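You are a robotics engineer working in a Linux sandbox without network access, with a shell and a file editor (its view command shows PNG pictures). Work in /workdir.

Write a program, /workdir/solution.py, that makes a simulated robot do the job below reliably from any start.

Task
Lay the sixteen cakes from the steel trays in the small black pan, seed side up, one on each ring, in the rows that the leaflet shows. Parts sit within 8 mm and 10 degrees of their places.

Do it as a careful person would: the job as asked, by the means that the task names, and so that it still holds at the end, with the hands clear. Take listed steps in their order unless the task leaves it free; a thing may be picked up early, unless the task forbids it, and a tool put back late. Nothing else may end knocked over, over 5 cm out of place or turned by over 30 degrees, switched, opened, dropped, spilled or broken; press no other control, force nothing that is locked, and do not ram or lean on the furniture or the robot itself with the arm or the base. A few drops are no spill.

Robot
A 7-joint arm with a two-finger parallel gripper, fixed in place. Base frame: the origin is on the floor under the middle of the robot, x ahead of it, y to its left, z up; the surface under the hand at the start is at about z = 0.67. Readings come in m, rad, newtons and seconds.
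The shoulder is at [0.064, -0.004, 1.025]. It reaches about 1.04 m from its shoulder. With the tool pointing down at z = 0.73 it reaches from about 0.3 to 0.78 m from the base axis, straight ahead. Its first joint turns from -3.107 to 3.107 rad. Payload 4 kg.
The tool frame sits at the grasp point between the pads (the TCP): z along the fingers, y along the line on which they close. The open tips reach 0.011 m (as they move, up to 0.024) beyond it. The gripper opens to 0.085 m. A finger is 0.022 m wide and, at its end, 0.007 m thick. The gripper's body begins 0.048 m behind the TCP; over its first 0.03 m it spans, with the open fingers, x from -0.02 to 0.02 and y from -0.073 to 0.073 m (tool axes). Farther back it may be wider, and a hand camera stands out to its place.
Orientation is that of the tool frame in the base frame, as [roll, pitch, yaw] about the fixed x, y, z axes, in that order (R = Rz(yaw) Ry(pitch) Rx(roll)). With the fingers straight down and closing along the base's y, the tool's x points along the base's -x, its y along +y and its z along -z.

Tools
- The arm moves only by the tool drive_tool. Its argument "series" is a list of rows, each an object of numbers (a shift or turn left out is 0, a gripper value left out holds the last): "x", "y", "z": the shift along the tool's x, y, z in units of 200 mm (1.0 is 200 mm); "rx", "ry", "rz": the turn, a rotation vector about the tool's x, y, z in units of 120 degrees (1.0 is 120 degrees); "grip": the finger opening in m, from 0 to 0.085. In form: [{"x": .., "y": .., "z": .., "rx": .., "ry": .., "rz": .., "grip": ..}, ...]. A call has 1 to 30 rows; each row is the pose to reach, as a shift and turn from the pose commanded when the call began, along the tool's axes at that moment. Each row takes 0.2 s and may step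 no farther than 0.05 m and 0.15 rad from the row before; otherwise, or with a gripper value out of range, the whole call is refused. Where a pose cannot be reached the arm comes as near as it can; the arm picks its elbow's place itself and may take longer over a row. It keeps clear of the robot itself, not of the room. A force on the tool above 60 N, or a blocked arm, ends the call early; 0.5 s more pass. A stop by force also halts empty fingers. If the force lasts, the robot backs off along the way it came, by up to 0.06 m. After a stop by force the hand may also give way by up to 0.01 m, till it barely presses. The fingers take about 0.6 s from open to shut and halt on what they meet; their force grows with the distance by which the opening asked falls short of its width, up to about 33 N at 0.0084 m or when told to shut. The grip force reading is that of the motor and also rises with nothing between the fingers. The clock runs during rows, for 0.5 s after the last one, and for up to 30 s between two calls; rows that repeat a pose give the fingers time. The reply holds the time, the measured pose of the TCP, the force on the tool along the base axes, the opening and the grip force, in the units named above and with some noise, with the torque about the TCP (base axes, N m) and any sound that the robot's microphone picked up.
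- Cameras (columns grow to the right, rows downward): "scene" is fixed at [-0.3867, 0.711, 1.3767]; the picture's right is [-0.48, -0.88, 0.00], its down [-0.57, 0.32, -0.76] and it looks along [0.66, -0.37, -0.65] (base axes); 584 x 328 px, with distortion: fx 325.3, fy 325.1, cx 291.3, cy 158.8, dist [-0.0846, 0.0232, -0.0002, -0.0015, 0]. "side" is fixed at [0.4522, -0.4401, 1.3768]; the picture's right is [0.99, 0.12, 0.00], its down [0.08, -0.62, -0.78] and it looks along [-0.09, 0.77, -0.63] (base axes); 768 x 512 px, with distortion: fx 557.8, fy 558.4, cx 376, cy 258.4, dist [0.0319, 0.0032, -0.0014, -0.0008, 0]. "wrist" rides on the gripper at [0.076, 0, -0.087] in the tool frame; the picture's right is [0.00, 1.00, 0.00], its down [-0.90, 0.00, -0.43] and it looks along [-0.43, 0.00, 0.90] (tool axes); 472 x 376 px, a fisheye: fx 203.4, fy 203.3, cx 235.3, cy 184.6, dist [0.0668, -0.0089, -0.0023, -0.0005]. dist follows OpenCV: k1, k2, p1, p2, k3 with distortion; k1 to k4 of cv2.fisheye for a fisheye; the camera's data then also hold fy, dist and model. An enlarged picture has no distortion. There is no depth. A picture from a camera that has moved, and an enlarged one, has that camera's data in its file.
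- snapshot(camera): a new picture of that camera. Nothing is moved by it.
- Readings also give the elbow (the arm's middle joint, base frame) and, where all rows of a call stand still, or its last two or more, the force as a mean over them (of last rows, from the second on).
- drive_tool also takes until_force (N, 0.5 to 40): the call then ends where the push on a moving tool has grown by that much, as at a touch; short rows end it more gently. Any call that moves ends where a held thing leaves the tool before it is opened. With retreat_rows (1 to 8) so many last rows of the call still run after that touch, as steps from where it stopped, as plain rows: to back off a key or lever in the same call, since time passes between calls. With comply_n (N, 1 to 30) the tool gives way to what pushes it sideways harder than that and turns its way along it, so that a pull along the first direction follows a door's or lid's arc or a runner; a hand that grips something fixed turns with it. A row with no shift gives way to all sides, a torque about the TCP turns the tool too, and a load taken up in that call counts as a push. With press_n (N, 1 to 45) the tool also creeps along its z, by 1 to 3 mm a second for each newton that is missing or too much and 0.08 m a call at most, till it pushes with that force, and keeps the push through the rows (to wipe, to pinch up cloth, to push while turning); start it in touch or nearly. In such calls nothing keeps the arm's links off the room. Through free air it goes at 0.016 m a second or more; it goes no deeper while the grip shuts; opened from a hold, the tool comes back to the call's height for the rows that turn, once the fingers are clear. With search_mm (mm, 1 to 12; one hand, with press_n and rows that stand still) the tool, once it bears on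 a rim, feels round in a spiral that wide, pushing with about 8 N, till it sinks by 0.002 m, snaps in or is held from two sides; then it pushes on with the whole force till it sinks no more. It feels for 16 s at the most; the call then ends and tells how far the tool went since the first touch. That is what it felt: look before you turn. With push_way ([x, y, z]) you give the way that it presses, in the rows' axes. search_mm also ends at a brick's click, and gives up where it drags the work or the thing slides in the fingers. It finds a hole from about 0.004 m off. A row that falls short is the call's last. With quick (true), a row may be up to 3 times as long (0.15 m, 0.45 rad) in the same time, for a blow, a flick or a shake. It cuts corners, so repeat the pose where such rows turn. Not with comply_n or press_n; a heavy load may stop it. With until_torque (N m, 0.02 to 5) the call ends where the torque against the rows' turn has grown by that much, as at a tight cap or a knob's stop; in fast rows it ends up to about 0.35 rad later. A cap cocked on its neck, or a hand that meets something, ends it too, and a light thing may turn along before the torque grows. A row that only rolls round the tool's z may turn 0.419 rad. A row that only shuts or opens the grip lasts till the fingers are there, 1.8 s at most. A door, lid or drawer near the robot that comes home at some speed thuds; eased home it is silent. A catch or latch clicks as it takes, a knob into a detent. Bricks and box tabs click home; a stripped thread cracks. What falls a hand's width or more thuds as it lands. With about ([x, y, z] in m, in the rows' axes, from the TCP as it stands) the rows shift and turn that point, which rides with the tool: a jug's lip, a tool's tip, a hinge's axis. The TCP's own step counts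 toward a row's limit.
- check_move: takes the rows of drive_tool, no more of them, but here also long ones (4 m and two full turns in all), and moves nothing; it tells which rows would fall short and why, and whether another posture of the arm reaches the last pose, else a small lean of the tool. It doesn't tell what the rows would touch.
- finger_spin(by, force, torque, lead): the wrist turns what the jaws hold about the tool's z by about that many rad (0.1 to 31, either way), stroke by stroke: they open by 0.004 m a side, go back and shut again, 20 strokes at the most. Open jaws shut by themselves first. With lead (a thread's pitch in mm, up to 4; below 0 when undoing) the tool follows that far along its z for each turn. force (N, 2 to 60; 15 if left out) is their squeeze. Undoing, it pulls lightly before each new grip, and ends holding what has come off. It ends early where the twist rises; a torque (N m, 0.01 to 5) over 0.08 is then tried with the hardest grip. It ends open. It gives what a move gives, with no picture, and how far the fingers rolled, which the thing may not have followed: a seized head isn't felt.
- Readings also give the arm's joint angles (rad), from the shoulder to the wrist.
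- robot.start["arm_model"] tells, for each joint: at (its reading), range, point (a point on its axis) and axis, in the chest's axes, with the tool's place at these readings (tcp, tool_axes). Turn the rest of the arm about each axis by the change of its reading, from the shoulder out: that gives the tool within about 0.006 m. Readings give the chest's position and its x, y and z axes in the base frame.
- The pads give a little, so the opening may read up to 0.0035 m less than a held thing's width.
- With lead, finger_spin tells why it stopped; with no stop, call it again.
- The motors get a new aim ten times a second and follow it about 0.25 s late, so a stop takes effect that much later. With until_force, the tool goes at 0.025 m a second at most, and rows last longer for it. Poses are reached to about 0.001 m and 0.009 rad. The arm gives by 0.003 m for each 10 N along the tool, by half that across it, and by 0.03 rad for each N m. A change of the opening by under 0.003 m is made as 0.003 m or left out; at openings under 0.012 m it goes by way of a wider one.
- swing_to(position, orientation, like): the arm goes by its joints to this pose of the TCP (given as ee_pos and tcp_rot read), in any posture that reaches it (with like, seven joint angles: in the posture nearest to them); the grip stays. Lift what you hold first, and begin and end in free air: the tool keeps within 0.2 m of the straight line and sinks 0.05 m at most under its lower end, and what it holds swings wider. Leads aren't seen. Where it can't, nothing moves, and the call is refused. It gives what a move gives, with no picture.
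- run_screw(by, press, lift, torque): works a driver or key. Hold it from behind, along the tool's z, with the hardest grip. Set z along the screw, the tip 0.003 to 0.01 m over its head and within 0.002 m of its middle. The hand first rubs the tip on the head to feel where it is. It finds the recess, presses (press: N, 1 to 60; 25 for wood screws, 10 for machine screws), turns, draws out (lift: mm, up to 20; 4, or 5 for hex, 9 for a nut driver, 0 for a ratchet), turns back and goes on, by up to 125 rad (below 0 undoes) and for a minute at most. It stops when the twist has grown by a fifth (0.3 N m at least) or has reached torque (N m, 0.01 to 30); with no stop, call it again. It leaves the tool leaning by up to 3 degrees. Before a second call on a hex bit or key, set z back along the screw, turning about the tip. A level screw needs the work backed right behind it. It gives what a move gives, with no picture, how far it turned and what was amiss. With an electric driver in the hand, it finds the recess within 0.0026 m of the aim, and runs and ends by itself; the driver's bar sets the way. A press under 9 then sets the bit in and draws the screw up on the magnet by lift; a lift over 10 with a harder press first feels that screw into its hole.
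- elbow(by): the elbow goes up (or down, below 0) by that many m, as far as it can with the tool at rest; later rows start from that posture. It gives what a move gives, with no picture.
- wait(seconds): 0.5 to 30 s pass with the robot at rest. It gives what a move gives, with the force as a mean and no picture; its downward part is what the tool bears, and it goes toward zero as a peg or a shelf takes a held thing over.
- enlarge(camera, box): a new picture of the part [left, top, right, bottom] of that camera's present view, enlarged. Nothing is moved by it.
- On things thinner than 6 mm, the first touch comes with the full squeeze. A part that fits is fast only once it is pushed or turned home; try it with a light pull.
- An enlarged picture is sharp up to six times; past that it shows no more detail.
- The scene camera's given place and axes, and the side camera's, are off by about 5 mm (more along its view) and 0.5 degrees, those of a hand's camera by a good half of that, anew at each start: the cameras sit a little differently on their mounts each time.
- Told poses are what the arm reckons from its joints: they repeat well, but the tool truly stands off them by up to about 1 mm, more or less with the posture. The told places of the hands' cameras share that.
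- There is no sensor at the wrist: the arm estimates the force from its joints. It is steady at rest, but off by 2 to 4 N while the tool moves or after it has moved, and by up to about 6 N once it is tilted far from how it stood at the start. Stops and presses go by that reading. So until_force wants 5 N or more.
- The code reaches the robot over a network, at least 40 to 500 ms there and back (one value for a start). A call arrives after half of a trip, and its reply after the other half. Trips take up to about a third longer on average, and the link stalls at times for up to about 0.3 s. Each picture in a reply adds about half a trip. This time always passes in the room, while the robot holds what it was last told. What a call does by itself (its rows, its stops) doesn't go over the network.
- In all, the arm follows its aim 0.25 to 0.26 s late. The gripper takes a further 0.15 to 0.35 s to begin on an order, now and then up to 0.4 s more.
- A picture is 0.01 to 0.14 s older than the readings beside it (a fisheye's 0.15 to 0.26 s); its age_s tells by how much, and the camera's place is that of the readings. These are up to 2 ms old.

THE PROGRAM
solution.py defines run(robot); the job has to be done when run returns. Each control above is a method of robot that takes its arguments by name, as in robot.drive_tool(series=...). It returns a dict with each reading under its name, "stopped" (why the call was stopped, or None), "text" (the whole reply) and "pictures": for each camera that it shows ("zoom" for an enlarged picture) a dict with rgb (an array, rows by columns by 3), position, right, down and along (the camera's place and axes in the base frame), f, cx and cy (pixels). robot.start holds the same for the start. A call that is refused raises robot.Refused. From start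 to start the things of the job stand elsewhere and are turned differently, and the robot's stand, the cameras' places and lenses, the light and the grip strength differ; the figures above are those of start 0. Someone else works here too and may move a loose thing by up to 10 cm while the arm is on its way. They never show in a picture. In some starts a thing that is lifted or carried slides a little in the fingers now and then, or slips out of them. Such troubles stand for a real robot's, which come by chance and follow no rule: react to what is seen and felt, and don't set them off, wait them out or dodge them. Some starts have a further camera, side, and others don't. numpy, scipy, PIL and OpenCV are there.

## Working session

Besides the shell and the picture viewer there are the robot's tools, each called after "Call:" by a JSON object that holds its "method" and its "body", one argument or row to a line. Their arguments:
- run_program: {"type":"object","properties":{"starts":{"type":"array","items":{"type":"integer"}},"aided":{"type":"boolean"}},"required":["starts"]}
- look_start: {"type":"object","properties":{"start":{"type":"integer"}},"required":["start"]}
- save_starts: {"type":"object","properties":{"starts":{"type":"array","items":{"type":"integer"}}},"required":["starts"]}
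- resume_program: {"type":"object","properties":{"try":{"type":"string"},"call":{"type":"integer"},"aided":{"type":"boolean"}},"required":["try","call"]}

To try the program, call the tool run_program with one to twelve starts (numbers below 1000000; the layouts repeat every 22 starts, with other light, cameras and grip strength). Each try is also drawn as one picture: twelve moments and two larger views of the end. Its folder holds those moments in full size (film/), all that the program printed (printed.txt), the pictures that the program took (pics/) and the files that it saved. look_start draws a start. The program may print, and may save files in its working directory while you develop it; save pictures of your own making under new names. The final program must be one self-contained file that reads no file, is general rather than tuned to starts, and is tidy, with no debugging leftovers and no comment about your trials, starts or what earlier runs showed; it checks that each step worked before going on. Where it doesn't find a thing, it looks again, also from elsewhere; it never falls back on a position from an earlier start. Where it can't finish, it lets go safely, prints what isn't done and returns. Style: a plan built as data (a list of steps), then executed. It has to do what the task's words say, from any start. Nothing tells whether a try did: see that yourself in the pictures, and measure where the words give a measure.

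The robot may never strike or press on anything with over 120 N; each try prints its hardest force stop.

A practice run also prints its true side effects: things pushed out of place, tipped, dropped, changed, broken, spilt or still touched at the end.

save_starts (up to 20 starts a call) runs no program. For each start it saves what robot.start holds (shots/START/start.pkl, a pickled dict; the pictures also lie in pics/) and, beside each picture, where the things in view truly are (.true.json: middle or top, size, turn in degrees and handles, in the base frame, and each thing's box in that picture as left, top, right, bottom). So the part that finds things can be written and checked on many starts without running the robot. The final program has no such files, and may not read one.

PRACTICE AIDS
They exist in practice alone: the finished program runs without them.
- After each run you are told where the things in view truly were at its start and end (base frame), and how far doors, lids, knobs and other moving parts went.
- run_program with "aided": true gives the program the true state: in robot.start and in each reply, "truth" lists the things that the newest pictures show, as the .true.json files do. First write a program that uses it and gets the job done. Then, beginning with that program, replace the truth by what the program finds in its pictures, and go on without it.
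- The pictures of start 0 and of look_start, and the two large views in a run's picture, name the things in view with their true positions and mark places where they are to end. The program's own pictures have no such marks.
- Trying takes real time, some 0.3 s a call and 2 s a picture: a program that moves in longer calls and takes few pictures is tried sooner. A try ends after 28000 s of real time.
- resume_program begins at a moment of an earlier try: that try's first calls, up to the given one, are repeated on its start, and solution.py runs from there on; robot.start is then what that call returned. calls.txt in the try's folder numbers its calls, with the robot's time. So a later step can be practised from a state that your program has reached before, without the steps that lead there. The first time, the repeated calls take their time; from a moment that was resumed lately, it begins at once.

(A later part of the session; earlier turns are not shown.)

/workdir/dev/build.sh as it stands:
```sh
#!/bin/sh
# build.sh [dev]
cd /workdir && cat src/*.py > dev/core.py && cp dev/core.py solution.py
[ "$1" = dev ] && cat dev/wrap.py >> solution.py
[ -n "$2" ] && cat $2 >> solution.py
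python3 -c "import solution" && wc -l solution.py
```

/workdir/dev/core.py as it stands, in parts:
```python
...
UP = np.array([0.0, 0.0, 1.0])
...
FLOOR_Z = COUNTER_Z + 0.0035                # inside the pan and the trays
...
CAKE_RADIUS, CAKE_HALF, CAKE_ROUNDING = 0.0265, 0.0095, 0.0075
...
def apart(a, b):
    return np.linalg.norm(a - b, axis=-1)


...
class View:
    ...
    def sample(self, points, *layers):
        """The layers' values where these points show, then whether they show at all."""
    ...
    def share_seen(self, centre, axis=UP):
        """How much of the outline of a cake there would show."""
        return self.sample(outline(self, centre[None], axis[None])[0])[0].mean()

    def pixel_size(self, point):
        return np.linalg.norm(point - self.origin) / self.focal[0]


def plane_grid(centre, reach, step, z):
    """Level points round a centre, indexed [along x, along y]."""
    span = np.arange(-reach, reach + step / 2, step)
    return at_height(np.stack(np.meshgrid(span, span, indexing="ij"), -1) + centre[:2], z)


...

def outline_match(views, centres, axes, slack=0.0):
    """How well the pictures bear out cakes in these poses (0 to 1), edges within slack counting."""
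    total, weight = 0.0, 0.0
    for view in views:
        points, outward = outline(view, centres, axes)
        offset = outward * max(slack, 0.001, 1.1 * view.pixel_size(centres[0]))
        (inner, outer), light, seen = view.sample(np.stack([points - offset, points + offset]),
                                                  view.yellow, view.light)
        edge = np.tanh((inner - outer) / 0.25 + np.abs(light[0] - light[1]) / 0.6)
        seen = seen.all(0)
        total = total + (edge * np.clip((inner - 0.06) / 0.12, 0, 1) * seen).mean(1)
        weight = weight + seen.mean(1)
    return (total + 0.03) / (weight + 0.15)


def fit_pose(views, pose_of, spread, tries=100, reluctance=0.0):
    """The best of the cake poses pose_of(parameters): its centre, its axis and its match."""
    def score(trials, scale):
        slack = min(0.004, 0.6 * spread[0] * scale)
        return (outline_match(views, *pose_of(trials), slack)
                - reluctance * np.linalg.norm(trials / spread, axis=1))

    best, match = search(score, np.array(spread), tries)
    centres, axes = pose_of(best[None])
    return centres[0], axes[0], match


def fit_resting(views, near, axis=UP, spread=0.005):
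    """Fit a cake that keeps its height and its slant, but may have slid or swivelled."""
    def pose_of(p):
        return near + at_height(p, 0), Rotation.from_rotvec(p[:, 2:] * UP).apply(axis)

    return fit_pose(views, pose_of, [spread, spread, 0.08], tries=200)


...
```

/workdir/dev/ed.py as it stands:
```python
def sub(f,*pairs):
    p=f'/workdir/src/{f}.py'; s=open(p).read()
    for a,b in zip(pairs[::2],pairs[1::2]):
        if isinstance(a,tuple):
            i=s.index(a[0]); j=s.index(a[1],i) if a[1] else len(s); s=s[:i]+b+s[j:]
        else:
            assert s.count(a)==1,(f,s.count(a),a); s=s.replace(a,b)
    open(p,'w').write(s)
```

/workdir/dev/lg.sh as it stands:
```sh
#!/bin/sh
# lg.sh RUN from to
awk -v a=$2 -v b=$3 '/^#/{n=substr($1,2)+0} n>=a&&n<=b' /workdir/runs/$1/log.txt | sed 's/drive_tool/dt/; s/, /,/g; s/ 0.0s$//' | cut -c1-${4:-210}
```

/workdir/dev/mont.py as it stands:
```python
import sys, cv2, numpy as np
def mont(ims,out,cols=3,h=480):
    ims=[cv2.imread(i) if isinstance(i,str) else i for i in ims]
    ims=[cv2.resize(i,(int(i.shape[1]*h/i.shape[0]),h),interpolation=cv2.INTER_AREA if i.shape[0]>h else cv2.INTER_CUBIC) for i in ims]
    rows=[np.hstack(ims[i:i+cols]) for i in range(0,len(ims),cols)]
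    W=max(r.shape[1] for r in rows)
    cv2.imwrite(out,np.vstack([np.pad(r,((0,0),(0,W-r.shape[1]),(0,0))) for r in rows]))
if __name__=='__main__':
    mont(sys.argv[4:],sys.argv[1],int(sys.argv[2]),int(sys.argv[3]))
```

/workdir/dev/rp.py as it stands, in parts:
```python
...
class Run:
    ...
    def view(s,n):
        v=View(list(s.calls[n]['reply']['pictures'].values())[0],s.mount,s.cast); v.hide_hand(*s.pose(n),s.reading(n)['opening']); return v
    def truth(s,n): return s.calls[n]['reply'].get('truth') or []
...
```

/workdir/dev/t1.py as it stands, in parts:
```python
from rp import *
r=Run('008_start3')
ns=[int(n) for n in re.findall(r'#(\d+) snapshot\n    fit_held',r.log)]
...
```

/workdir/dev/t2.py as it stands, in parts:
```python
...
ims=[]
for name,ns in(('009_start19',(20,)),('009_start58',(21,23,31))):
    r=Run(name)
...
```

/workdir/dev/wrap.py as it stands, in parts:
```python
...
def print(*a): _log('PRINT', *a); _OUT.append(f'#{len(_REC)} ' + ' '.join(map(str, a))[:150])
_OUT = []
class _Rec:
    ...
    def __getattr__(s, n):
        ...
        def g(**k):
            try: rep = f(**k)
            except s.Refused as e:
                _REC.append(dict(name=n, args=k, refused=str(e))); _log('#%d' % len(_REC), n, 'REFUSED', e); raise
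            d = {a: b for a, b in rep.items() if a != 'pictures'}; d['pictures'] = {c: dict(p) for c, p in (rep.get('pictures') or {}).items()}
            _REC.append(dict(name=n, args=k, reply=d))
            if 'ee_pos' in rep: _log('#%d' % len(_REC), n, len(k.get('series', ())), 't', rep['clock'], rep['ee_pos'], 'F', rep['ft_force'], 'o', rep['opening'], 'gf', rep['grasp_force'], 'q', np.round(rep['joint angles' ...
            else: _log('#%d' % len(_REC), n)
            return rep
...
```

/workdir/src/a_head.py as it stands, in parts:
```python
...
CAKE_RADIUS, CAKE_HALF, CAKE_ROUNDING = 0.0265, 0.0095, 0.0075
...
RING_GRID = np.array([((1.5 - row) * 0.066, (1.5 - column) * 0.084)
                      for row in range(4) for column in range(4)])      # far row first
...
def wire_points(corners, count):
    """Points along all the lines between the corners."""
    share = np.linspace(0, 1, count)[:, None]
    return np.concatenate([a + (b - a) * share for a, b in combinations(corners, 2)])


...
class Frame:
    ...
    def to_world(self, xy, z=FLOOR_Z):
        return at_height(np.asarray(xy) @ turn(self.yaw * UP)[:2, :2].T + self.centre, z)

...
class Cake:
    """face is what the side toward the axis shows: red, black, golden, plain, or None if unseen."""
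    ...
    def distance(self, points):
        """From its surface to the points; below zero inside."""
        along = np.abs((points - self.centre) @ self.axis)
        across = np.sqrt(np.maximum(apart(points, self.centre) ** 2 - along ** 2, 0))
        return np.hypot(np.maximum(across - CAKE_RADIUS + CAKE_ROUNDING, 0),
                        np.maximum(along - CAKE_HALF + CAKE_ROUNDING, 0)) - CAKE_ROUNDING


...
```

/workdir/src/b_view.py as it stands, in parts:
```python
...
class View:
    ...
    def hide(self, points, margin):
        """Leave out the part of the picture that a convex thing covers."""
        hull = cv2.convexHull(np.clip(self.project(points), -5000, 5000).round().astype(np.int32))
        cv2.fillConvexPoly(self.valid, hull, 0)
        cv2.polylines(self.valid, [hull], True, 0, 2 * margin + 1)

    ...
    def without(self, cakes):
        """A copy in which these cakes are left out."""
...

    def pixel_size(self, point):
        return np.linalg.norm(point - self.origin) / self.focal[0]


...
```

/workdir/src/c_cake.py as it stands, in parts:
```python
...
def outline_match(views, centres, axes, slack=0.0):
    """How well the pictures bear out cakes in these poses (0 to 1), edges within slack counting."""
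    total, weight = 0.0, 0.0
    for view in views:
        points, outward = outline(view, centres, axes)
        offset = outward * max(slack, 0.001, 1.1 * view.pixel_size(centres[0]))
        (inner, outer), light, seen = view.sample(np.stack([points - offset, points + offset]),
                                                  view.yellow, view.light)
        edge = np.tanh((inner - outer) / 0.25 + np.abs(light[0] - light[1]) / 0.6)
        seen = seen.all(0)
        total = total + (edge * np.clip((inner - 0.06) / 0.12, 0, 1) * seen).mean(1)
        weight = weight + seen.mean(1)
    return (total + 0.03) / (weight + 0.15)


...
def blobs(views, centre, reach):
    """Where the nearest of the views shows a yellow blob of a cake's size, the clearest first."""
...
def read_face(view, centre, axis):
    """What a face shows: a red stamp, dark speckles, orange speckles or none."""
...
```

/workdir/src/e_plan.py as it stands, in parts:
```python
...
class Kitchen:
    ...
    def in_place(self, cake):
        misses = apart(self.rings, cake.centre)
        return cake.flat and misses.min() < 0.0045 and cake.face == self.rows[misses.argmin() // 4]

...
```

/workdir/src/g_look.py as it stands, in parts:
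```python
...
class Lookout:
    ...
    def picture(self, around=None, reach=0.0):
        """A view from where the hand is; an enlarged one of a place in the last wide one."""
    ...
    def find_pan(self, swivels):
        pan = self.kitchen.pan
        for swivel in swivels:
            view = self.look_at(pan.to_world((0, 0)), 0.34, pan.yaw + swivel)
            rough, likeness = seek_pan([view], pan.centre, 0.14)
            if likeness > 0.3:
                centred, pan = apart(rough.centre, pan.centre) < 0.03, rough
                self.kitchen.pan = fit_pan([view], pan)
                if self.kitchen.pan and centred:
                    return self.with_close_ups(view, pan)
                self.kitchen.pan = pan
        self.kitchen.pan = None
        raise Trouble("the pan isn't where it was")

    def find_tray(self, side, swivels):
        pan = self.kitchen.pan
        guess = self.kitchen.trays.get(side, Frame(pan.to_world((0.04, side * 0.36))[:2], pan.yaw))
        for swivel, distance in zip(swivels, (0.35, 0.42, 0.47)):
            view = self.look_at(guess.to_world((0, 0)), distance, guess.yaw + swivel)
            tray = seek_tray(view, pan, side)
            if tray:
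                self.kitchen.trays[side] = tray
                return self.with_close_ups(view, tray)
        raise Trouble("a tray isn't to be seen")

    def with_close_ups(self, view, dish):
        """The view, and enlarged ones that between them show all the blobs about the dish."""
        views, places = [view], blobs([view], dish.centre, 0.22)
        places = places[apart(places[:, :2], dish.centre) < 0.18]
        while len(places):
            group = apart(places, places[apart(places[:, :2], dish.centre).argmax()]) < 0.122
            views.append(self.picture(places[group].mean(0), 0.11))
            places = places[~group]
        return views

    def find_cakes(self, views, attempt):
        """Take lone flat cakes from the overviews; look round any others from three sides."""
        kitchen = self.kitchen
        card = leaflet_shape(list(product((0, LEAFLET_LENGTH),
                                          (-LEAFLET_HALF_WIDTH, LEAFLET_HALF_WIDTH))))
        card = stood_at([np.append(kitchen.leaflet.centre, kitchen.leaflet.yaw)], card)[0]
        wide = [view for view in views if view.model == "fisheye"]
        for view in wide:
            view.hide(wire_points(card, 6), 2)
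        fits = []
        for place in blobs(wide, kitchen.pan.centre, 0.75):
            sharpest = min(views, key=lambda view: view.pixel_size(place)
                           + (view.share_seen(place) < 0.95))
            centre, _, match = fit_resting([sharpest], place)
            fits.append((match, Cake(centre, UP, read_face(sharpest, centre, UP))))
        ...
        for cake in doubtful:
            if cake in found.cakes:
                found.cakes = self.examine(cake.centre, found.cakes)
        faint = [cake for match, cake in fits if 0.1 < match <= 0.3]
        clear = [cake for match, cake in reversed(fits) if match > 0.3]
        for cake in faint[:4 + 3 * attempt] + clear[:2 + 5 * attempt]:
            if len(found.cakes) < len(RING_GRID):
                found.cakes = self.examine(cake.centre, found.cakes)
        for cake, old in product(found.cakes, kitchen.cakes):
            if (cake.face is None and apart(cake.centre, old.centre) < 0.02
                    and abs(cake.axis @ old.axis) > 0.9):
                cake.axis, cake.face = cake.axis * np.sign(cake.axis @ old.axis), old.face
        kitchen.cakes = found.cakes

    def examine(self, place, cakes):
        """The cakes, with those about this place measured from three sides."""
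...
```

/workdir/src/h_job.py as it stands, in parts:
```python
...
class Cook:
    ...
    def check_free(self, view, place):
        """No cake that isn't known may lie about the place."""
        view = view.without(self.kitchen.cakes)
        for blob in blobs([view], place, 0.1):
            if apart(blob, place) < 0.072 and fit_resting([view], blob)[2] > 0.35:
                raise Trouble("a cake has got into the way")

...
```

View /workdir/v/a.png

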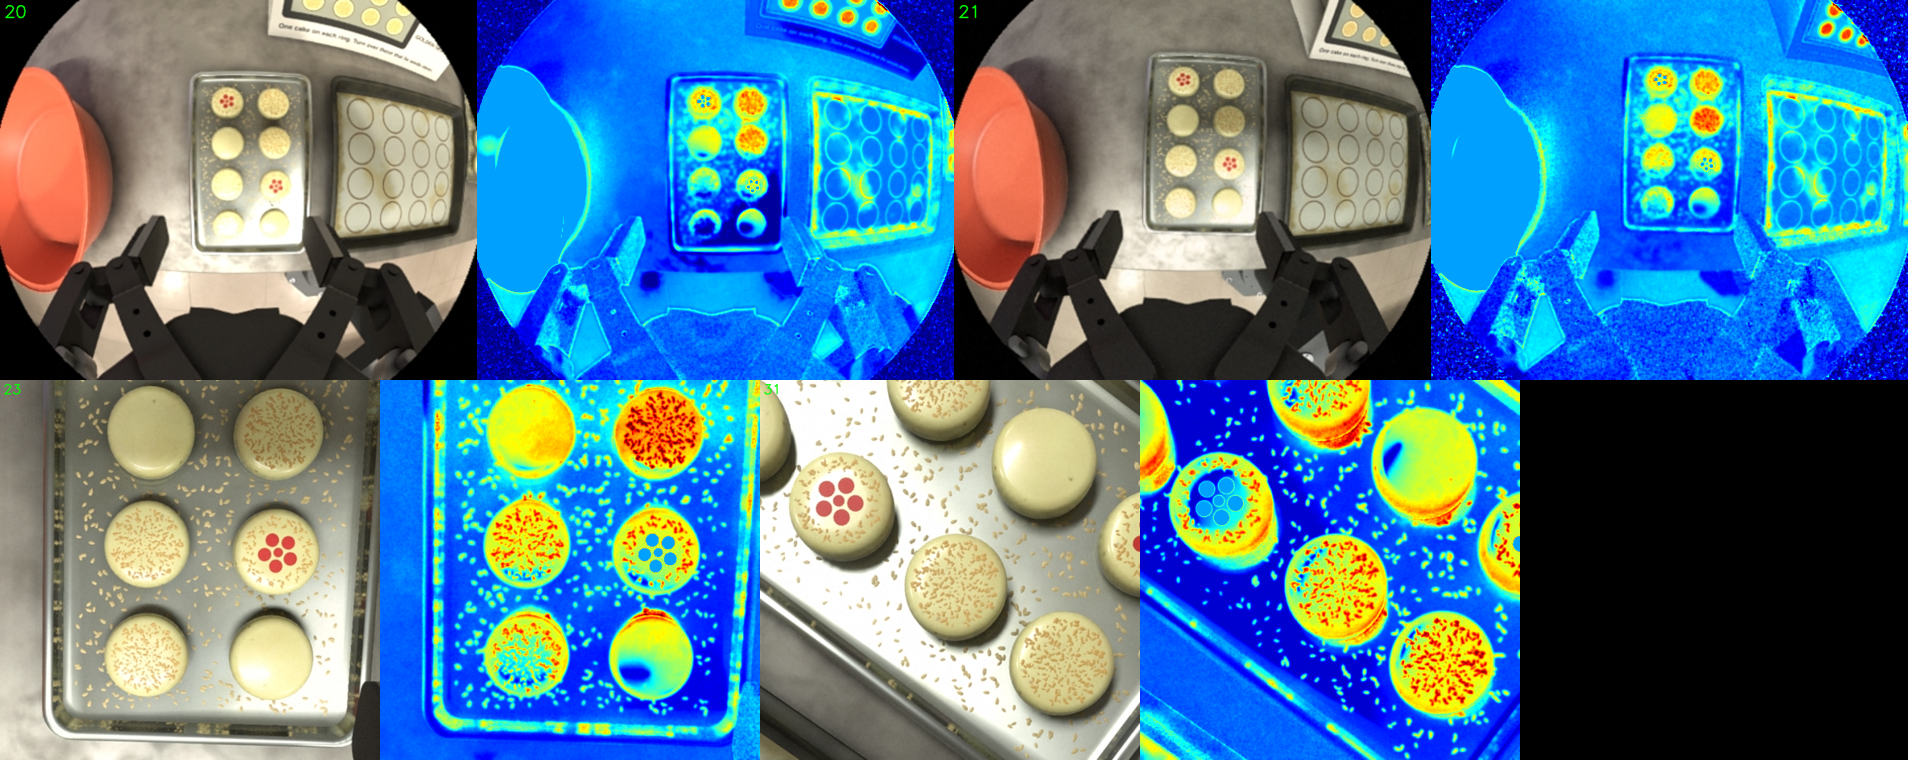

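```bash
cd /workdir/dev && python3 - <<'E'
from ed import sub
sub('c_cake',('def blobs','def cakes_near'),'''def likely_places(view, centre, reach):
    """Where the view shows something like the outline of a flat cake."""
    grid = plane_grid(centre, reach, 0.004, FLOOR_Z + CAKE_HALF)
    match = np.array([outline_match([view], row, np.tile(UP, (len(row), 1)), 0.003) for row in grid])
    return grid[(match > 0.3) & (match == ndimage.maximum_filter(match, 11)) & view.sample(grid)[0]]


''',"1.1 * view.pixel_size(centres[0]))","1.1 * view.pixel_size(centres.mean(0)))")
E
./build.sh dev; cat > t3.py <<'E'
from rp import *
src=open('core.py').read(); a=src.index('def outline_match'); b=src.index('def fit_pose'); F=src[a:b]
sets=[]
for name,ns in(('009_start19',(17,18,20,21,22,24,25,63)),('009_start58',(18,21,22,23,25,31,40)),('008_start3',(18,20,21,106,115,117,372,375))):
    r=Run(name); sets+=[(n,r.view(n),np.array([t['centre'] for t in r.truth(n)])) for n in ns]
for g in('(inner - 0.06) / 0.12','inner / 0.15','(inner + 0.06) / 0.2'):
    exec(F.replace('(inner - 0.06) / 0.12',g),core.__dict__); print(g)
    for n,v,T in sets:
        zoom=v.model is None; ray=v.axes@np.r_[(np.array(v.valid.shape[::-1])/2-v.middle)/v.focal,1]; c=v.origin+ray*(0.683-v.origin[2])/ray[2]; reach=0.15 if zoom or v.origin[2]<0.92 else 0.3
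        P=likely_places(v,c,reach); fits=[fit_resting([v],p) for p in P]
        T=T.reshape(-1,3); vis=[t for t in T if v.share_seen(t)>0.95 and abs(t-c).max()<reach]
        tm=[max([f[2] for f in fits if apart(f[0],t)<0.005]+[0]) for t in vis]; fm=sorted([f[2] for f in fits if not len(T) or apart(f[0],T).min()>0.01],reverse=True)
        print('  ',n,'Z' if zoom else 'W','true',np.sort(tm)[:5].round(2),'false',len(fm),np.round(fm[:3],2))
E
python3 t3.py
```

```text
1452 solution.py
(inner - 0.06) / 0.12
   17 W true [0.44 0.45 0.49 0.55 0.55] false 1 [0.28]
   18 Z true [] false 4 [0.45 0.25 0.25]
   20 W true [0.   0.27 0.32 0.32 0.52] false 1 [0.32]
   21 Z true [0.72 0.74 0.77 0.77] false 1 [0.23]
   22 Z true [0.64 0.65 0.74 0.74 0.75] false 0 []
   24 W true [0.48 0.49 0.52 0.59 0.6 ] false 0 []
   25 Z true [0.74 0.75 0.75 0.78] false 0 []
   63 W true [0.27 0.35 0.49 0.66 0.69] false 0 []
   18 W true [0.   0.   0.46 0.53 0.54] false 2 [0.29 0.28]
   21 W true [0.28 0.37 0.39 0.47 0.65] false 2 [0.45 0.31]
   22 Z true [0.75 0.76 0.78 0.8 ] false 0 []
   23 Z true [0.71 0.72 0.72 0.76 0.8 ] false 0 []
   25 W true [0.5  0.51 0.57 0.6  0.65] false 0 []
   31 Z true [0.73 0.74 0.76 0.76] false 0 []
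   40 W true [0.31 0.31 0.32 0.39 0.49] false 0 []
   18 W true [0.   0.   0.61 0.65 0.66] false 3 [0.32 0.32 0.26]
   20 W true [0.39 0.43 0.44 0.52 0.67] false 3 [0.41 0.38 0.34]
   21 Z true [0.76 0.77 0.79 0.8 ] false 0 []
   106 W true [0.26 0.37 0.39 0.64 0.68] false 1 [0.32]
   115 W true [0.58] false 3 [0.3  0.27 0.23]
   117 W true [0.29 0.4  0.41 0.59 0.63] false 0 []
   372 W true [0.46] false 0 []
   375 W true [0.64 0.74] false 0 []
inner / 0.15
   17 W true [0.52 0.54 0.56 0.61 0.61] false 6 [0.32 0.31 0.31]
   18 Z true [] false 7 [0.48 0.44 0.3 ]
   20 W true [0.31 0.32 0.39 0.39 0.57] false 1 [0.32]
   21 Z true [0.74 0.75 0.77 0.78] false 2 [0.23 0.23]
   22 Z true [0.68 0.75 0.75 0.76 0.79] false 0 []
   24 W true [0.55 0.57 0.57 0.63 0.64] false 0 []
   25 Z true [0.74 0.76 0.76 0.78] false 4 [0.32 0.25 0.24]
   63 W true [0.35 0.41 0.6  0.66 0.72] false 1 [0.25]
   18 W true [0.   0.   0.56 0.59 0.6 ] false 8 [0.32 0.32 0.32]
   21 W true [0.36 0.46 0.46 0.57 0.67] false 2 [0.48 0.31]
   22 Z true [0.76 0.76 0.78 0.8 ] false 1 [0.28]
   23 Z true [0.72 0.74 0.76 0.77 0.8 ] false 1 [0.24]
   25 W true [0.56 0.58 0.64 0.66 0.69] false 1 [0.28]
   31 Z true [0.74 0.76 0.77 0.78] false 1 [0.32]
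   40 W true [0.36 0.39 0.39 0.49 0.58] false 0 []
   18 W true [0.   0.65 0.68 0.69 0.71] false 12 [0.35 0.34 0.32]
   20 W true [0.51 0.54 0.54 0.63 0.71] false 5 [0.45 0.4  0.35]
   21 Z true [0.76 0.77 0.8  0.8 ] false 0 []
   106 W true [0.41 0.5  0.51 0.67 0.72] false 3 [0.4  0.33 0.24]
   115 W true [0.64] false 4 [0.35 0.29 0.25]
   117 W true [0.43 0.53 0.53 0.65 0.66] false 1 [0.24]
   372 W true [0.53] false 0 []
   375 W true [0.66 0.77] false 2 [0.28 0.27]
(inner + 0.06) / 0.2
   17 W true [0.56 0.58 0.58 0.62 0.64] false 7 [0.34 0.33 0.32]
   18 Z true [] false 12 [0.59 0.51 0.48]
   20 W true [0.35 0.35 0.43 0.44 0.59] false 1 [0.32]
   21 Z true [0.74 0.75 0.77 0.78] false 3 [0.24 0.24 0.23]
   22 Z true [0.69 0.75 0.76 0.77 0.79] false 3 [0.29 0.25 0.23]
   24 W true [0.58 0.58 0.6  0.64 0.65] false 1 [0.28]
   25 Z true [0.74 0.76 0.76 0.78] false 3 [0.34 0.26 0.23]
   63 W true [0.45 0.47 0.64 0.66 0.72] false 3 [0.26 0.26 0.2 ]
   18 W true [0.   0.   0.59 0.6  0.62] false 12 [0.36 0.33 0.33]
   21 W true [0.41 0.49 0.5  0.61 0.67] false 2 [0.49 0.31]
   22 Z true [0.76 0.76 0.78 0.8 ] false 1 [0.29]
   23 Z true [0.72 0.75 0.76 0.77 0.8 ] false 2 [0.26 0.23]
   25 W true [0.57 0.6  0.66 0.67 0.69] false 1 [0.29]
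   31 Z true [0.74 0.76 0.78 0.78] false 1 [0.33]
   40 W true [0.38 0.46 0.46 0.52 0.6 ] false 0 []
   18 W true [0.   0.66 0.69 0.69 0.71] false 18 [0.36 0.35 0.35]
   20 W true [0.53 0.56 0.59 0.66 0.71] false 6 [0.45 0.41 0.37]
   21 Z true [0.76 0.77 0.8  0.8 ] false 0 []
   106 W true [0.5  0.55 0.56 0.68 0.72] false 2 [0.43 0.25]
   115 W true [0.66] false 9 [0.37 0.3  0.27]
   117 W true [0.51 0.58 0.58 0.65 0.67] false 3 [0.29 0.27 0.23]
   372 W true [0.58] false 0 []
   375 W true [0.66 0.77] false 3 [0.3 0.3 0.3]
```

```bash
cd /workdir/dev && python3 - <<'E'
from ed import sub
sub('c_cake',('        (inner, outer), light, seen','        weight = weight'),'''        (inner, outer, deep), light, seen = view.sample(
            np.stack([points - offset, points + offset, points - offset - 0.0035 * outward]),
            view.yellow, view.light)
        edge = np.tanh((inner - outer) / 0.25 + np.abs(light[0] - light[1]) / 0.6)
        seen = seen.all(0)
        total = total + (edge * np.clip(np.minimum(inner, deep) / 0.15, 0, 1) * seen).mean(1)
''')
sub('g_look',"return self.with_close_ups(view, pan)","""quarters = pan.to_world(list(product((-0.066, 0.066), (-0.084, 0.084))))
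                    return [view] + [self.picture(place, 0.115) for place in quarters]""",
"return self.with_close_ups(view, tray)","""halves = tray.to_world([(-0.07, 0), (0.07, 0)])
                return [view] + [self.picture(place, 0.115) for place in halves]""",
('    def with_close_ups','    def find_cakes'),'',
('        wide = [view for view in views if','        for cake, old in product'),'''        places = []
        for view in views:
            view.hide(wire_points(card, 6), 2)
            places += list(likely_places(view, *view.footprint()))
        fits = flat_fits(views, places)
        likely = replace(kitchen, cakes=[cake for cake, match in fits.items() if match > 0.5])
        cakes = [cake for cake, match in fits.items() if match > 0.6 and cake.face
                 and likely.without(cake).distance(cake.centre) > CAKE_RADIUS + 0.002
                 and (attempt < 2 or kitchen.in_place(cake))]
        doubtful = [cake for cake in fits if cake not in cakes]
        count = sum(fits[cake] > 0.5 for cake in doubtful) + 3 + 2 * attempt
        for suspect in doubtful[:count] + cakes[::-1][:1 + 3 * attempt]:
            if len(cakes) < len(RING_GRID):
                cakes = self.examine(suspect.centre, cakes)
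''','product(found.cakes, kitchen.cakes)','product(cakes, kitchen.cakes)','kitchen.cakes = found.cakes','kitchen.cakes = cakes')
sub('c_cake','def cakes_near','''def flat_fits(views, places):
    """Flat cakes fitted at the places, with their matches; the best first, and none twice."""
    fits = []
    for place in places:
        view = min(views, key=lambda view: view.pixel_size(place) + (view.share_seen(place) < 0.9))
        centre, _, match = fit_resting([view], place)
        fits.append((match, centre, view))
    cakes = {}
    for match, centre, view in sorted(fits, key=lambda fit: -fit[0]):
        if match > 0.2 and all(apart(centre, cake.centre) > 0.025 for cake in cakes):
            cakes[Cake(centre, UP, read_face(view, centre, UP))] = match
    return cakes


def cakes_near''','grid[(match > 0.3)','grid[(match > 0.27)')
sub('b_view','    def pixel_size','''    def footprint(self):
        """The middle of what the picture shows of the counter, and about how far that reaches."""
        half = np.array(self.valid.shape[::-1]) / 2
        ray = self.axes @ np.append((half - self.middle) / self.focal, 1)
        middle = self.origin + ray * (FLOOR_Z - self.origin[2]) / ray[2]
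        return middle, min(half[0] * self.pixel_size(middle), 0.32)

    def pixel_size''')
sub('h_job','''        for blob in blobs([view], place, 0.1):
            if apart(blob, place) < 0.072 and fit_resting([view], blob)[2] > 0.35:''','''        for other in likely_places(view, place, 0.076):
            if apart(other, place) < 0.072 and fit_resting([view], other)[2] > 0.48:''')
s=open('wrap.py').read()
s=s.replace("            try: rep = f(**k)","            if len(_REC) > _CAP: raise RuntimeError('cap')\n            try: rep = f(**k)").replace("_OUT = []","_OUT = []; _CAP = 600").replace("[-900:]","[-300:]")
open('wrap.py','w').write(s)
E
./build.sh dev; sed -i "s/^for g in(.*/for g in('x',):/" t3.py; python3 t3.py
```

```text
1459 solution.py
x
   17 W true [0.5  0.52 0.54 0.57 0.58] false 6 [0.31 0.29 0.29]
   18 Z true [] false 2 [0.21 0.18]
   20 W true [0.31 0.31 0.38 0.39 0.55] false 1 [0.32]
   21 Z true [0.67 0.69 0.75 0.77] false 0 []
   22 Z true [0.67 0.72 0.73 0.73 0.74] false 0 []
   24 W true [0.51 0.52 0.56 0.61 0.62] false 0 []
   25 Z true [0.74 0.76 0.76 0.78] false 0 []
   63 W true [0.35 0.41 0.6  0.61 0.66] false 1 [0.24]
   18 W true [0.   0.   0.51 0.56 0.6 ] false 10 [0.31 0.29 0.28]
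   21 W true [0.35 0.44 0.45 0.55 0.67] false 2 [0.48 0.31]
   22 Z true [0.76 0.76 0.77 0.78] false 0 []
   23 Z true [0.64 0.7  0.72 0.74 0.75] false 0 []
   25 W true [0.56 0.57 0.61 0.64 0.68] false 1 [0.24]
   31 Z true [0.74 0.75 0.77 0.77] false 0 []
   40 W true [0.36 0.39 0.39 0.44 0.53] false 0 []
   18 W true [0.   0.65 0.68 0.68 0.71] false 9 [0.33 0.31 0.29]
   20 W true [0.5  0.52 0.53 0.62 0.7 ] false 3 [0.43 0.33 0.3 ]
   21 Z true [0.76 0.77 0.77 0.8 ] false 0 []
   106 W true [0.41 0.49 0.51 0.63 0.66] false 1 [0.35]
   115 W true [0.62] false 4 [0.29 0.24 0.23]
   117 W true [0.43 0.53 0.53 0.63 0.64] false 1 [0.23]
   372 W true [0.52] false 0 []
   375 W true [0.66 0.72] false 0 []
```

Call:
{"method": "run_program", "body": {
  "starts": [19,58],
  "aided": true
}}

```text
start 19: the program ran to its end; ended at 1277 s after 601 calls; force stops 0; side effects: none; picture: runs/010_start19/film.png
truly, at the start (base frame, m): red stamped cake middle [0.64, -0.038, 0.683], turned -89.0 degrees; red stamped cake middle [0.263, -0.506, 0.683], turned 109.0 degrees; red stamped cake middle [0.294, -0.659, 0.683], turned -172.0 degrees; red stamped cake middle [0.793, -0.079, 0.683], turned -100.0 degrees; black sesame cake middle [0.306, -0.56, 0.683], turned 64.0 degrees; black sesame cake middle [0.593, 0.008, 0.683], turned -125.0 degrees; black sesame cake middle [0.337, -0.711, 0.683], turned 131.0 degrees; black sesame cake middle [0.745, -0.031, 0.683], turned 66.0 degrees; golden sesame cake middle [0.648, 0.064, 0.683], turned 135.0 degrees; golden sesame cake middle [0.25, -0.61, 0.683], turned 121.0 degrees; golden sesame cake middle [0.739, -0.133, 0.683], turned -77.0 degrees; golden sesame cake middle [0.396, -0.661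, 0.683], turned -81.0 degrees; golden sesame cake middle [0.203, -0.556, 0.683], turned -143.0 degrees; golden sesame cake middle [0.698, 0.016, 0.683], turned 8.0 degrees; golden sesame cake middle [0.352, -0.61, 0.683], turned 122.0 degrees; golden sesame cake middle [0.691, -0.087, 0.683], turned -45.0 degrees
truly, at the end (base frame, m): red stamped cake middle [0.64, -0.038, 0.683], turned -89.0 degrees; red stamped cake middle [0.263, -0.506, 0.683], turned 109.0 degrees; red stamped cake middle [0.294, -0.659, 0.683], turned -172.0 degrees; red stamped cake middle [0.793, -0.079, 0.683], turned -100.0 degrees; black sesame cake middle [0.306, -0.56, 0.683], turned 64.0 degrees; black sesame cake middle [0.593, 0.008, 0.683], turned -125.0 degrees; black sesame cake middle [0.337, -0.711, 0.683], turned 131.0 degrees; black sesame cake middle [0.745, -0.031, 0.683], turned 66.0 degrees; golden sesame cake middle [0.648, 0.064, 0.683], turned 135.0 degrees; golden sesame cake middle [0.25, -0.61, 0.683], turned 121.0 degrees; golden sesame cake middle [0.739, -0.133, 0.683], turned -77.0 degrees; golden sesame cake middle [0.396, -0.661, 0.683], turned -81.0 degrees; golden sesame cake middle [0.203, -0.556, 0.683], turned -143.0 degrees; golden sesame cake middle [0.698, 0.016, 0.683], turned 8.0 degrees; golden sesame cake middle [0.352, -0.61, 0.683], turned 122.0 degrees; golden sesame cake middle [0.691, -0.087, 0.683], turned -45.0 degrees
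#45 lay_on_ring failed: there is no cake between the fingers
#107 set_down_flat is put off: there is no room for the fingers
#110 set_down_flat failed: a cake isn't seen where it should be
#301 set_down_flat failed: there is no cake between the fingers
#477 set_down_flat failed: a cake isn't seen where it should be
, in picture
    picture = self.arm.robot.snapshot(camera="wrist")["pictures"]["wrist"]
              ~~~~~~~~~~~~~~~~~~~~~~~^^^^^^^^^^^^^^^^
  File "solution.py", line 1425, in g
    if len(_REC) > _CAP: raise RuntimeError('cap')
                         ^^^^^^^^^^^^^^^^^^^^^^^^^
RuntimeError: cap
 | calls 601 cpu 269

start 58: the program ran to its end; ended at 1193 s after 601 calls; force stops 0; side effects: none; picture: runs/010_start58/film.png
truly, at the start (base frame, m): red stamped cake middle [0.131, 0.594, 0.683], turned -1.0 degrees; red stamped cake middle [0.525, 0.072, 0.683], turned -145.0 degrees; red stamped cake middle [0.663, 0.144, 0.683], turned -66.0 degrees; red stamped cake middle [0.177, 0.745, 0.683], turned -12.0 degrees; black sesame cake middle [0.564, 0.128, 0.683], turned 170.0 degrees; black sesame cake middle [0.083, 0.548, 0.683], turned -37.0 degrees; black sesame cake middle [0.701, 0.199, 0.683], turned -123.0 degrees; black sesame cake middle [0.128, 0.698, 0.683], turned 154.0 degrees; golden sesame cake middle [0.029, 0.605, 0.683], turned -137.0 degrees; golden sesame cake middle [0.628, 0.088, 0.683], turned -133.0 degrees; golden sesame cake middle [0.229, 0.69, 0.683], turned 11.0 degrees; golden sesame cake middle [0.637, 0.243, 0.683], turned 25.0 degrees; golden sesame cake middle [0.59, 0.028, 0.683], turned -37.0 degrees; golden sesame cake middle [0.078, 0.653, 0.683], turned 96.0 degrees; golden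 sesame cake middle [0.6, 0.186, 0.683], turned -132.0 degrees; golden sesame cake middle [0.181, 0.643, 0.683], turned 43.0 degrees
truly, at the end (base frame, m): red stamped cake middle [0.384, 0.486, 0.683], turned -10.0 degrees; red stamped cake middle [0.444, 0.425, 0.683], turned -90.0 degrees; red stamped cake middle [0.502, 0.365, 0.683], turned -5.0 degrees; red stamped cake middle [0.325, 0.545, 0.683], turned -63.0 degrees; black sesame cake middle [0.397, 0.379, 0.683], turned -160.0 degrees; black sesame cake middle [0.082, 0.542, 0.683], turned -46.0 degrees; black sesame cake middle [0.708, 0.198, 0.683], turned -126.0 degrees; black sesame cake middle [0.129, 0.699, 0.683], turned 154.0 degrees; golden sesame cake middle [0.19, 0.405, 0.683], turned -138.0 degrees; golden sesame cake middle [0.628, 0.088, 0.683], turned -133.0 degrees; golden sesame cake middle [0.244, 0.345, 0.683], turned -108.0 degrees; golden sesame cake middle [0.637, 0.243, 0.683], turned 25.0 degrees; golden sesame cake middle [0.302, 0.285, 0.683], turned -17.0 degrees; golden sesame cake middle [0.132, 0.593, 0.683], turned 86.0 degrees; golden sesame cake middle [0.349, 0.332, 0.683], turned -102.0 degrees; golden sesame cake middle [0.29, 0.391, 0.683], turned 21.0 degrees
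is no room for the fingers
#315 set_down_flat failed: a move was stopped: stopped in row 5: the held thing left the tool; the commanded pose is now the measured one
#400 set_down_flat is put off: there is no room for the fingers
#411 set_down_flat is put off: there is no room for the fingers
#437 stand_on_edge failed: a move was stopped: stopped in row 30: the held thing left the tool; the commanded pose is now the measured one
#466 set_down_flat is put off: there is no room for the fingers
#468 set_down_flat failed: a cake isn't seen where it should be
#502 set_down_flat failed: a move was stopped: stopped in row 1: the held thing left the tool; the commanded pose is now the measured one
#576 set_down_flat is put off: there is no room for the fingers
#581 set_down_flat failed: a move was stopped: stopped in row 3: the held thing left the tool; the commanded pose is now the measured one
, in picture
    picture = self.arm.robot.snapshot(camera="wrist")["pictures"]["wrist"]
              ~~~~~~~~~~~~~~~~~~~~~~~^^^^^^^^^^^^^^^^
  File "solution.py", line 1425, in g
    if len(_REC) > _CAP: raise RuntimeError('cap')
                         ^^^^^^^^^^^^^^^^^^^^^^^^^
RuntimeError: cap
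 | calls 601 cpu 155
```

```bash
cd /workdir; dev/lg.sh 010_start19 29 46 200 | grep -v -e face_marks -e seek_pan -e elbow | awk '/fit_resting/{ if(match($0,/match 0.[4-9]/)) printf "%s ", substr($0,18,16) substr($0,RSTART+5,5); next} {print}' | cut -c1-900; grep -n -e PRINT -e cakes_near runs/010_start58/log.txt | cut -c1-200 | head -50
```

```text
#29 enlarge
[262.7,-506.3,68 0.59 [305.6,-559.5,68 0.68 [592.7,8.7,683.0 0.74 [639.6,-38.2,683 0.74 [647.8,64.1,683. 0.68 [691.4,-87.0,683 0.65 [697.9,16.5,683. 0.76 [592.6,8.7,683.0 0.74 [639.7,-38.1,683 0.74 [647.8,64.1,683. 0.68 [691.4,-87.0,683 0.65 [697.9,16.5,683. 0.76 [738.6,-133.7,68 0.77 [744.6,-31.6,683 0.67 [793.6,-80.0,683 0.75 [592.7,8.7,683.0 0.74 [639.7,-38.2,683 0.74 [647.8,64.1,683. 0.68 [691.4,-86.9,683 0.65 [697.9,16.5,683. 0.76 [744.6,-31.6,683 0.67 [639.6,-38.2,683 0.74 [691.4,-86.9,683 0.65 [697.9,16.5,683. 0.76 [738.6,-133.7,68 0.77 [744.6,-31.6,683 0.67 [793.7,-80.0,683 0.74 [203.0,-556.3,68 0.62 [249.8,-609.7,68 0.72 [262.6,-506.3,68 0.59 [293.4,-658.9,68 0.76 [305.6,-559.5,68 0.68 [336.2,-711.3,68 0.77 [351.1,-610.1,68 0.74 [395.9,-661.8,68 0.76 [203.0,-556.3,68 0.62 [249.7,-609.7,68 0.72 [262.6,-506.3,68 0.59 [293.4,-658.8,68 0.75 [305.6,-559.5,68 0.68 [351.1,-610.2,68 0.7
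#31 snapshot
#32 enlarge
#34 dt 18 t 57.1 [0.2398,-0.45,0.8899] F [0.9,0.5,-0.2] o 0.0851 gf 0.0 q [-0.75,0.48,0.62,1.92,-0.52,0.62,0.48]  
#35 snapshot
#36 enlarge
#38 dt 18 t 63.1 [0.3901,-0.4907,0.855] F [-0.7,-2.3,-2.2] o 0.0851 gf 0.0 q [-0.46,1.31,1.19,0.7,-0.54,1.73,-1.88]  
#39 snapshot
#40 enlarge
[262.8,-506.1,68 0.68     cakes_near [([262.8,-506.1,683.0],[0.0,0.0,1.0])] 3.4s
    make_plan (16,[('lay_on_ring','red',1),('lay_on_ring','golden',9),('lay_on_ring','red',2),('lay_on_ring','golden',13),('lay_on_ring','black',6),('lay_on_ring','golden',10),('lay_on_ring','golden',
    plan_move [('0.0',[639.6,-38.2,683.0],'tilt 0','rel -1',0.066),('0.1',[555.5,-312.8,683.0],'tilt 0','rel 17',0.066)] 0.2s
#42 dt 27 t 76.7 [0.6409,-0.0387,0.742] F [1.3,1.7,0.5] o 0.0661 gf 0.0 q [0.02,0.98,0.18,1.33,-0.21,0.85,0.12]  
#43 snapshot
[639.4,-37.9,683 0.49 #44 dt 7 t 79.7 [0.6401,-0.0384,0.6972] F [0.5,0.6,1.5] o 0.0661 gf 0.1 q [0.02,1.05,0.17,1.34,-0.22,0.77,0.13]  
#45 dt 2 t 82.0 [0.64,-0.0385,0.6969] F [2.8,2.4,-2.6] o 0.0552 gf 0.1 q [0.02,1.05,0.17,1.34,-0.22,0.77,0.13] stopped in row 2: the held thing left the tool; the commanded pose is now the measured on
PRINT lay_on_ring failed: there is no cake between the fingers
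#46 dt 2 t 83.4 [0.6399,-0.0384,0.697] F [2.3,2.3,-2.5] o 0.0591 gf 0.1 q [0.02,1.05,0.17,1.34,-0.22,0.77,0.13]  
315:PRINT lay_on_ring failed: a move was stopped: stopped in row 2: the held thing left the tool; the commanded pose is now the measured one
451:    cakes_near [([161.7, 376.9, 705.6], [-0.61, -0.61, 0.51]), ([183.6, 409.7, 693.7], [-0.18, 0.77, 0.62])] 5.7s
458:PRINT set_down_flat is put off: there is no room for the fingers
467:PRINT set_down_flat failed: there is no cake between the fingers
597:    cakes_near [([699.9, 199.3, 688.2], [-0.16, 0.44, 0.88])] 3.2s
608:PRINT set_down_flat failed: a move was stopped: stopped in row 3: the held thing left the tool; the commanded pose is now the measured one
746:    cakes_near [([636.6, 242.0, 683.0], [0.0, 0.0, 1.0])] 4.1s
761:    cakes_near [([627.4, 87.8, 683.0], [0.0, 0.0, 1.0]), ([595.8, 41.7, 706.1], [-0.5, 0.76, 0.41])] 4.9s
776:    cakes_near [([129.1, 697.1, 688.0], [0.18, -0.38, 0.91])] 0.9s
789:    cakes_near [([161.6, 376.7, 703.8], [-0.61, -0.61, 0.51])] 4.4s
804:    cakes_near [([589.2, 28.0, 683.0], [0.0, 0.0, 1.0])] 4.5s
819:    cakes_near [([84.5, 547.9, 683.0], [0.0, 0.0, 1.0])] 1.9s
831:    cakes_near [([703.7, 197.9, 688.1], [-0.14, 0.44, 0.89])] 3.1s
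835:PRINT set_down_flat is put off: there is no room for the fingers
844:PRINT set_down_flat failed: a move was stopped: stopped in row 5: the held thing left the tool; the commanded pose is now the measured one
979:    cakes_near [([636.7, 242.0, 683.0], [0.0, 0.0, 1.0])] 3.7s
995:    cakes_near [([627.6, 87.9, 683.0], [0.0, 0.0, 1.0]), ([596.6, 42.3, 706.7], [-0.51, 0.83, 0.22])] 4.9s
1011:    cakes_near [([129.8, 698.5, 683.0], [0.0, 0.0, 1.0])] 3.1s
1025:    cakes_near [([84.4, 548.1, 683.0], [0.0, 0.0, 1.0])] 1.9s
1038:    cakes_near [([589.2, 28.1, 683.0], [0.0, 0.0, 1.0])] 4.1s
1052:    cakes_near [([163.8, 375.7, 706.0], [-0.61, -0.6, 0.52]), ([187.3, 411.7, 696.3], [-0.43, 0.78, 0.46])] 6.0s
1059:PRINT set_down_flat is put off: there is no room for the fingers
1077:PRINT set_down_flat is put off: there is no room for the fingers
1114:PRINT stand_on_edge failed: a move was stopped: stopped in row 30: the held thing left the tool; the commanded pose is now the measured one
1261:    cakes_near [([163.4, 375.9, 706.8], [-0.61, -0.6, 0.52]), ([190.5, 402.7, 696.7], [0.15, -0.55, 0.82])] 4.7s
1268:PRINT set_down_flat is put off: there is no room for the fingers
1273:PRINT set_down_flat failed: a cake isn't seen where it should be
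1411:    cakes_near [([703.9, 197.8, 688.0], [-0.13, 0.44, 0.89])] 3.0s
1422:PRINT set_down_flat failed: a move was stopped: stopped in row 1: the held thing left the tool; the commanded pose is now the measured one
1562:    cakes_near [([636.6, 242.1, 683.0], [0.0, 0.0, 1.0])] 4.1s
1577:    cakes_near [([130.0, 698.6, 683.0], [0.0, 0.0, 1.0])] 3.4s
1590:    cakes_near [([627.5, 88.1, 683.0], [0.0, 0.0, 1.0])] 3.7s
1604:    cakes_near [([163.8, 374.9, 704.7], [-0.61, -0.6, 0.52]), ([190.5, 405.6, 689.1], [-0.07, 0.52, 0.85])] 4.7s
1621:    cakes_near [([133.7, 593.0, 683.0], [0.0, 0.0, 1.0]), ([86.5, 548.5, 692.3], [0.4, 0.55, 0.73])] 4.8s
1626:PRINT set_down_flat is put off: there is no room for the fingers
1634:PRINT set_down_flat failed: a move was stopped: stopped in row 3: the held thing left the tool; the commanded pose is now the measured one
```

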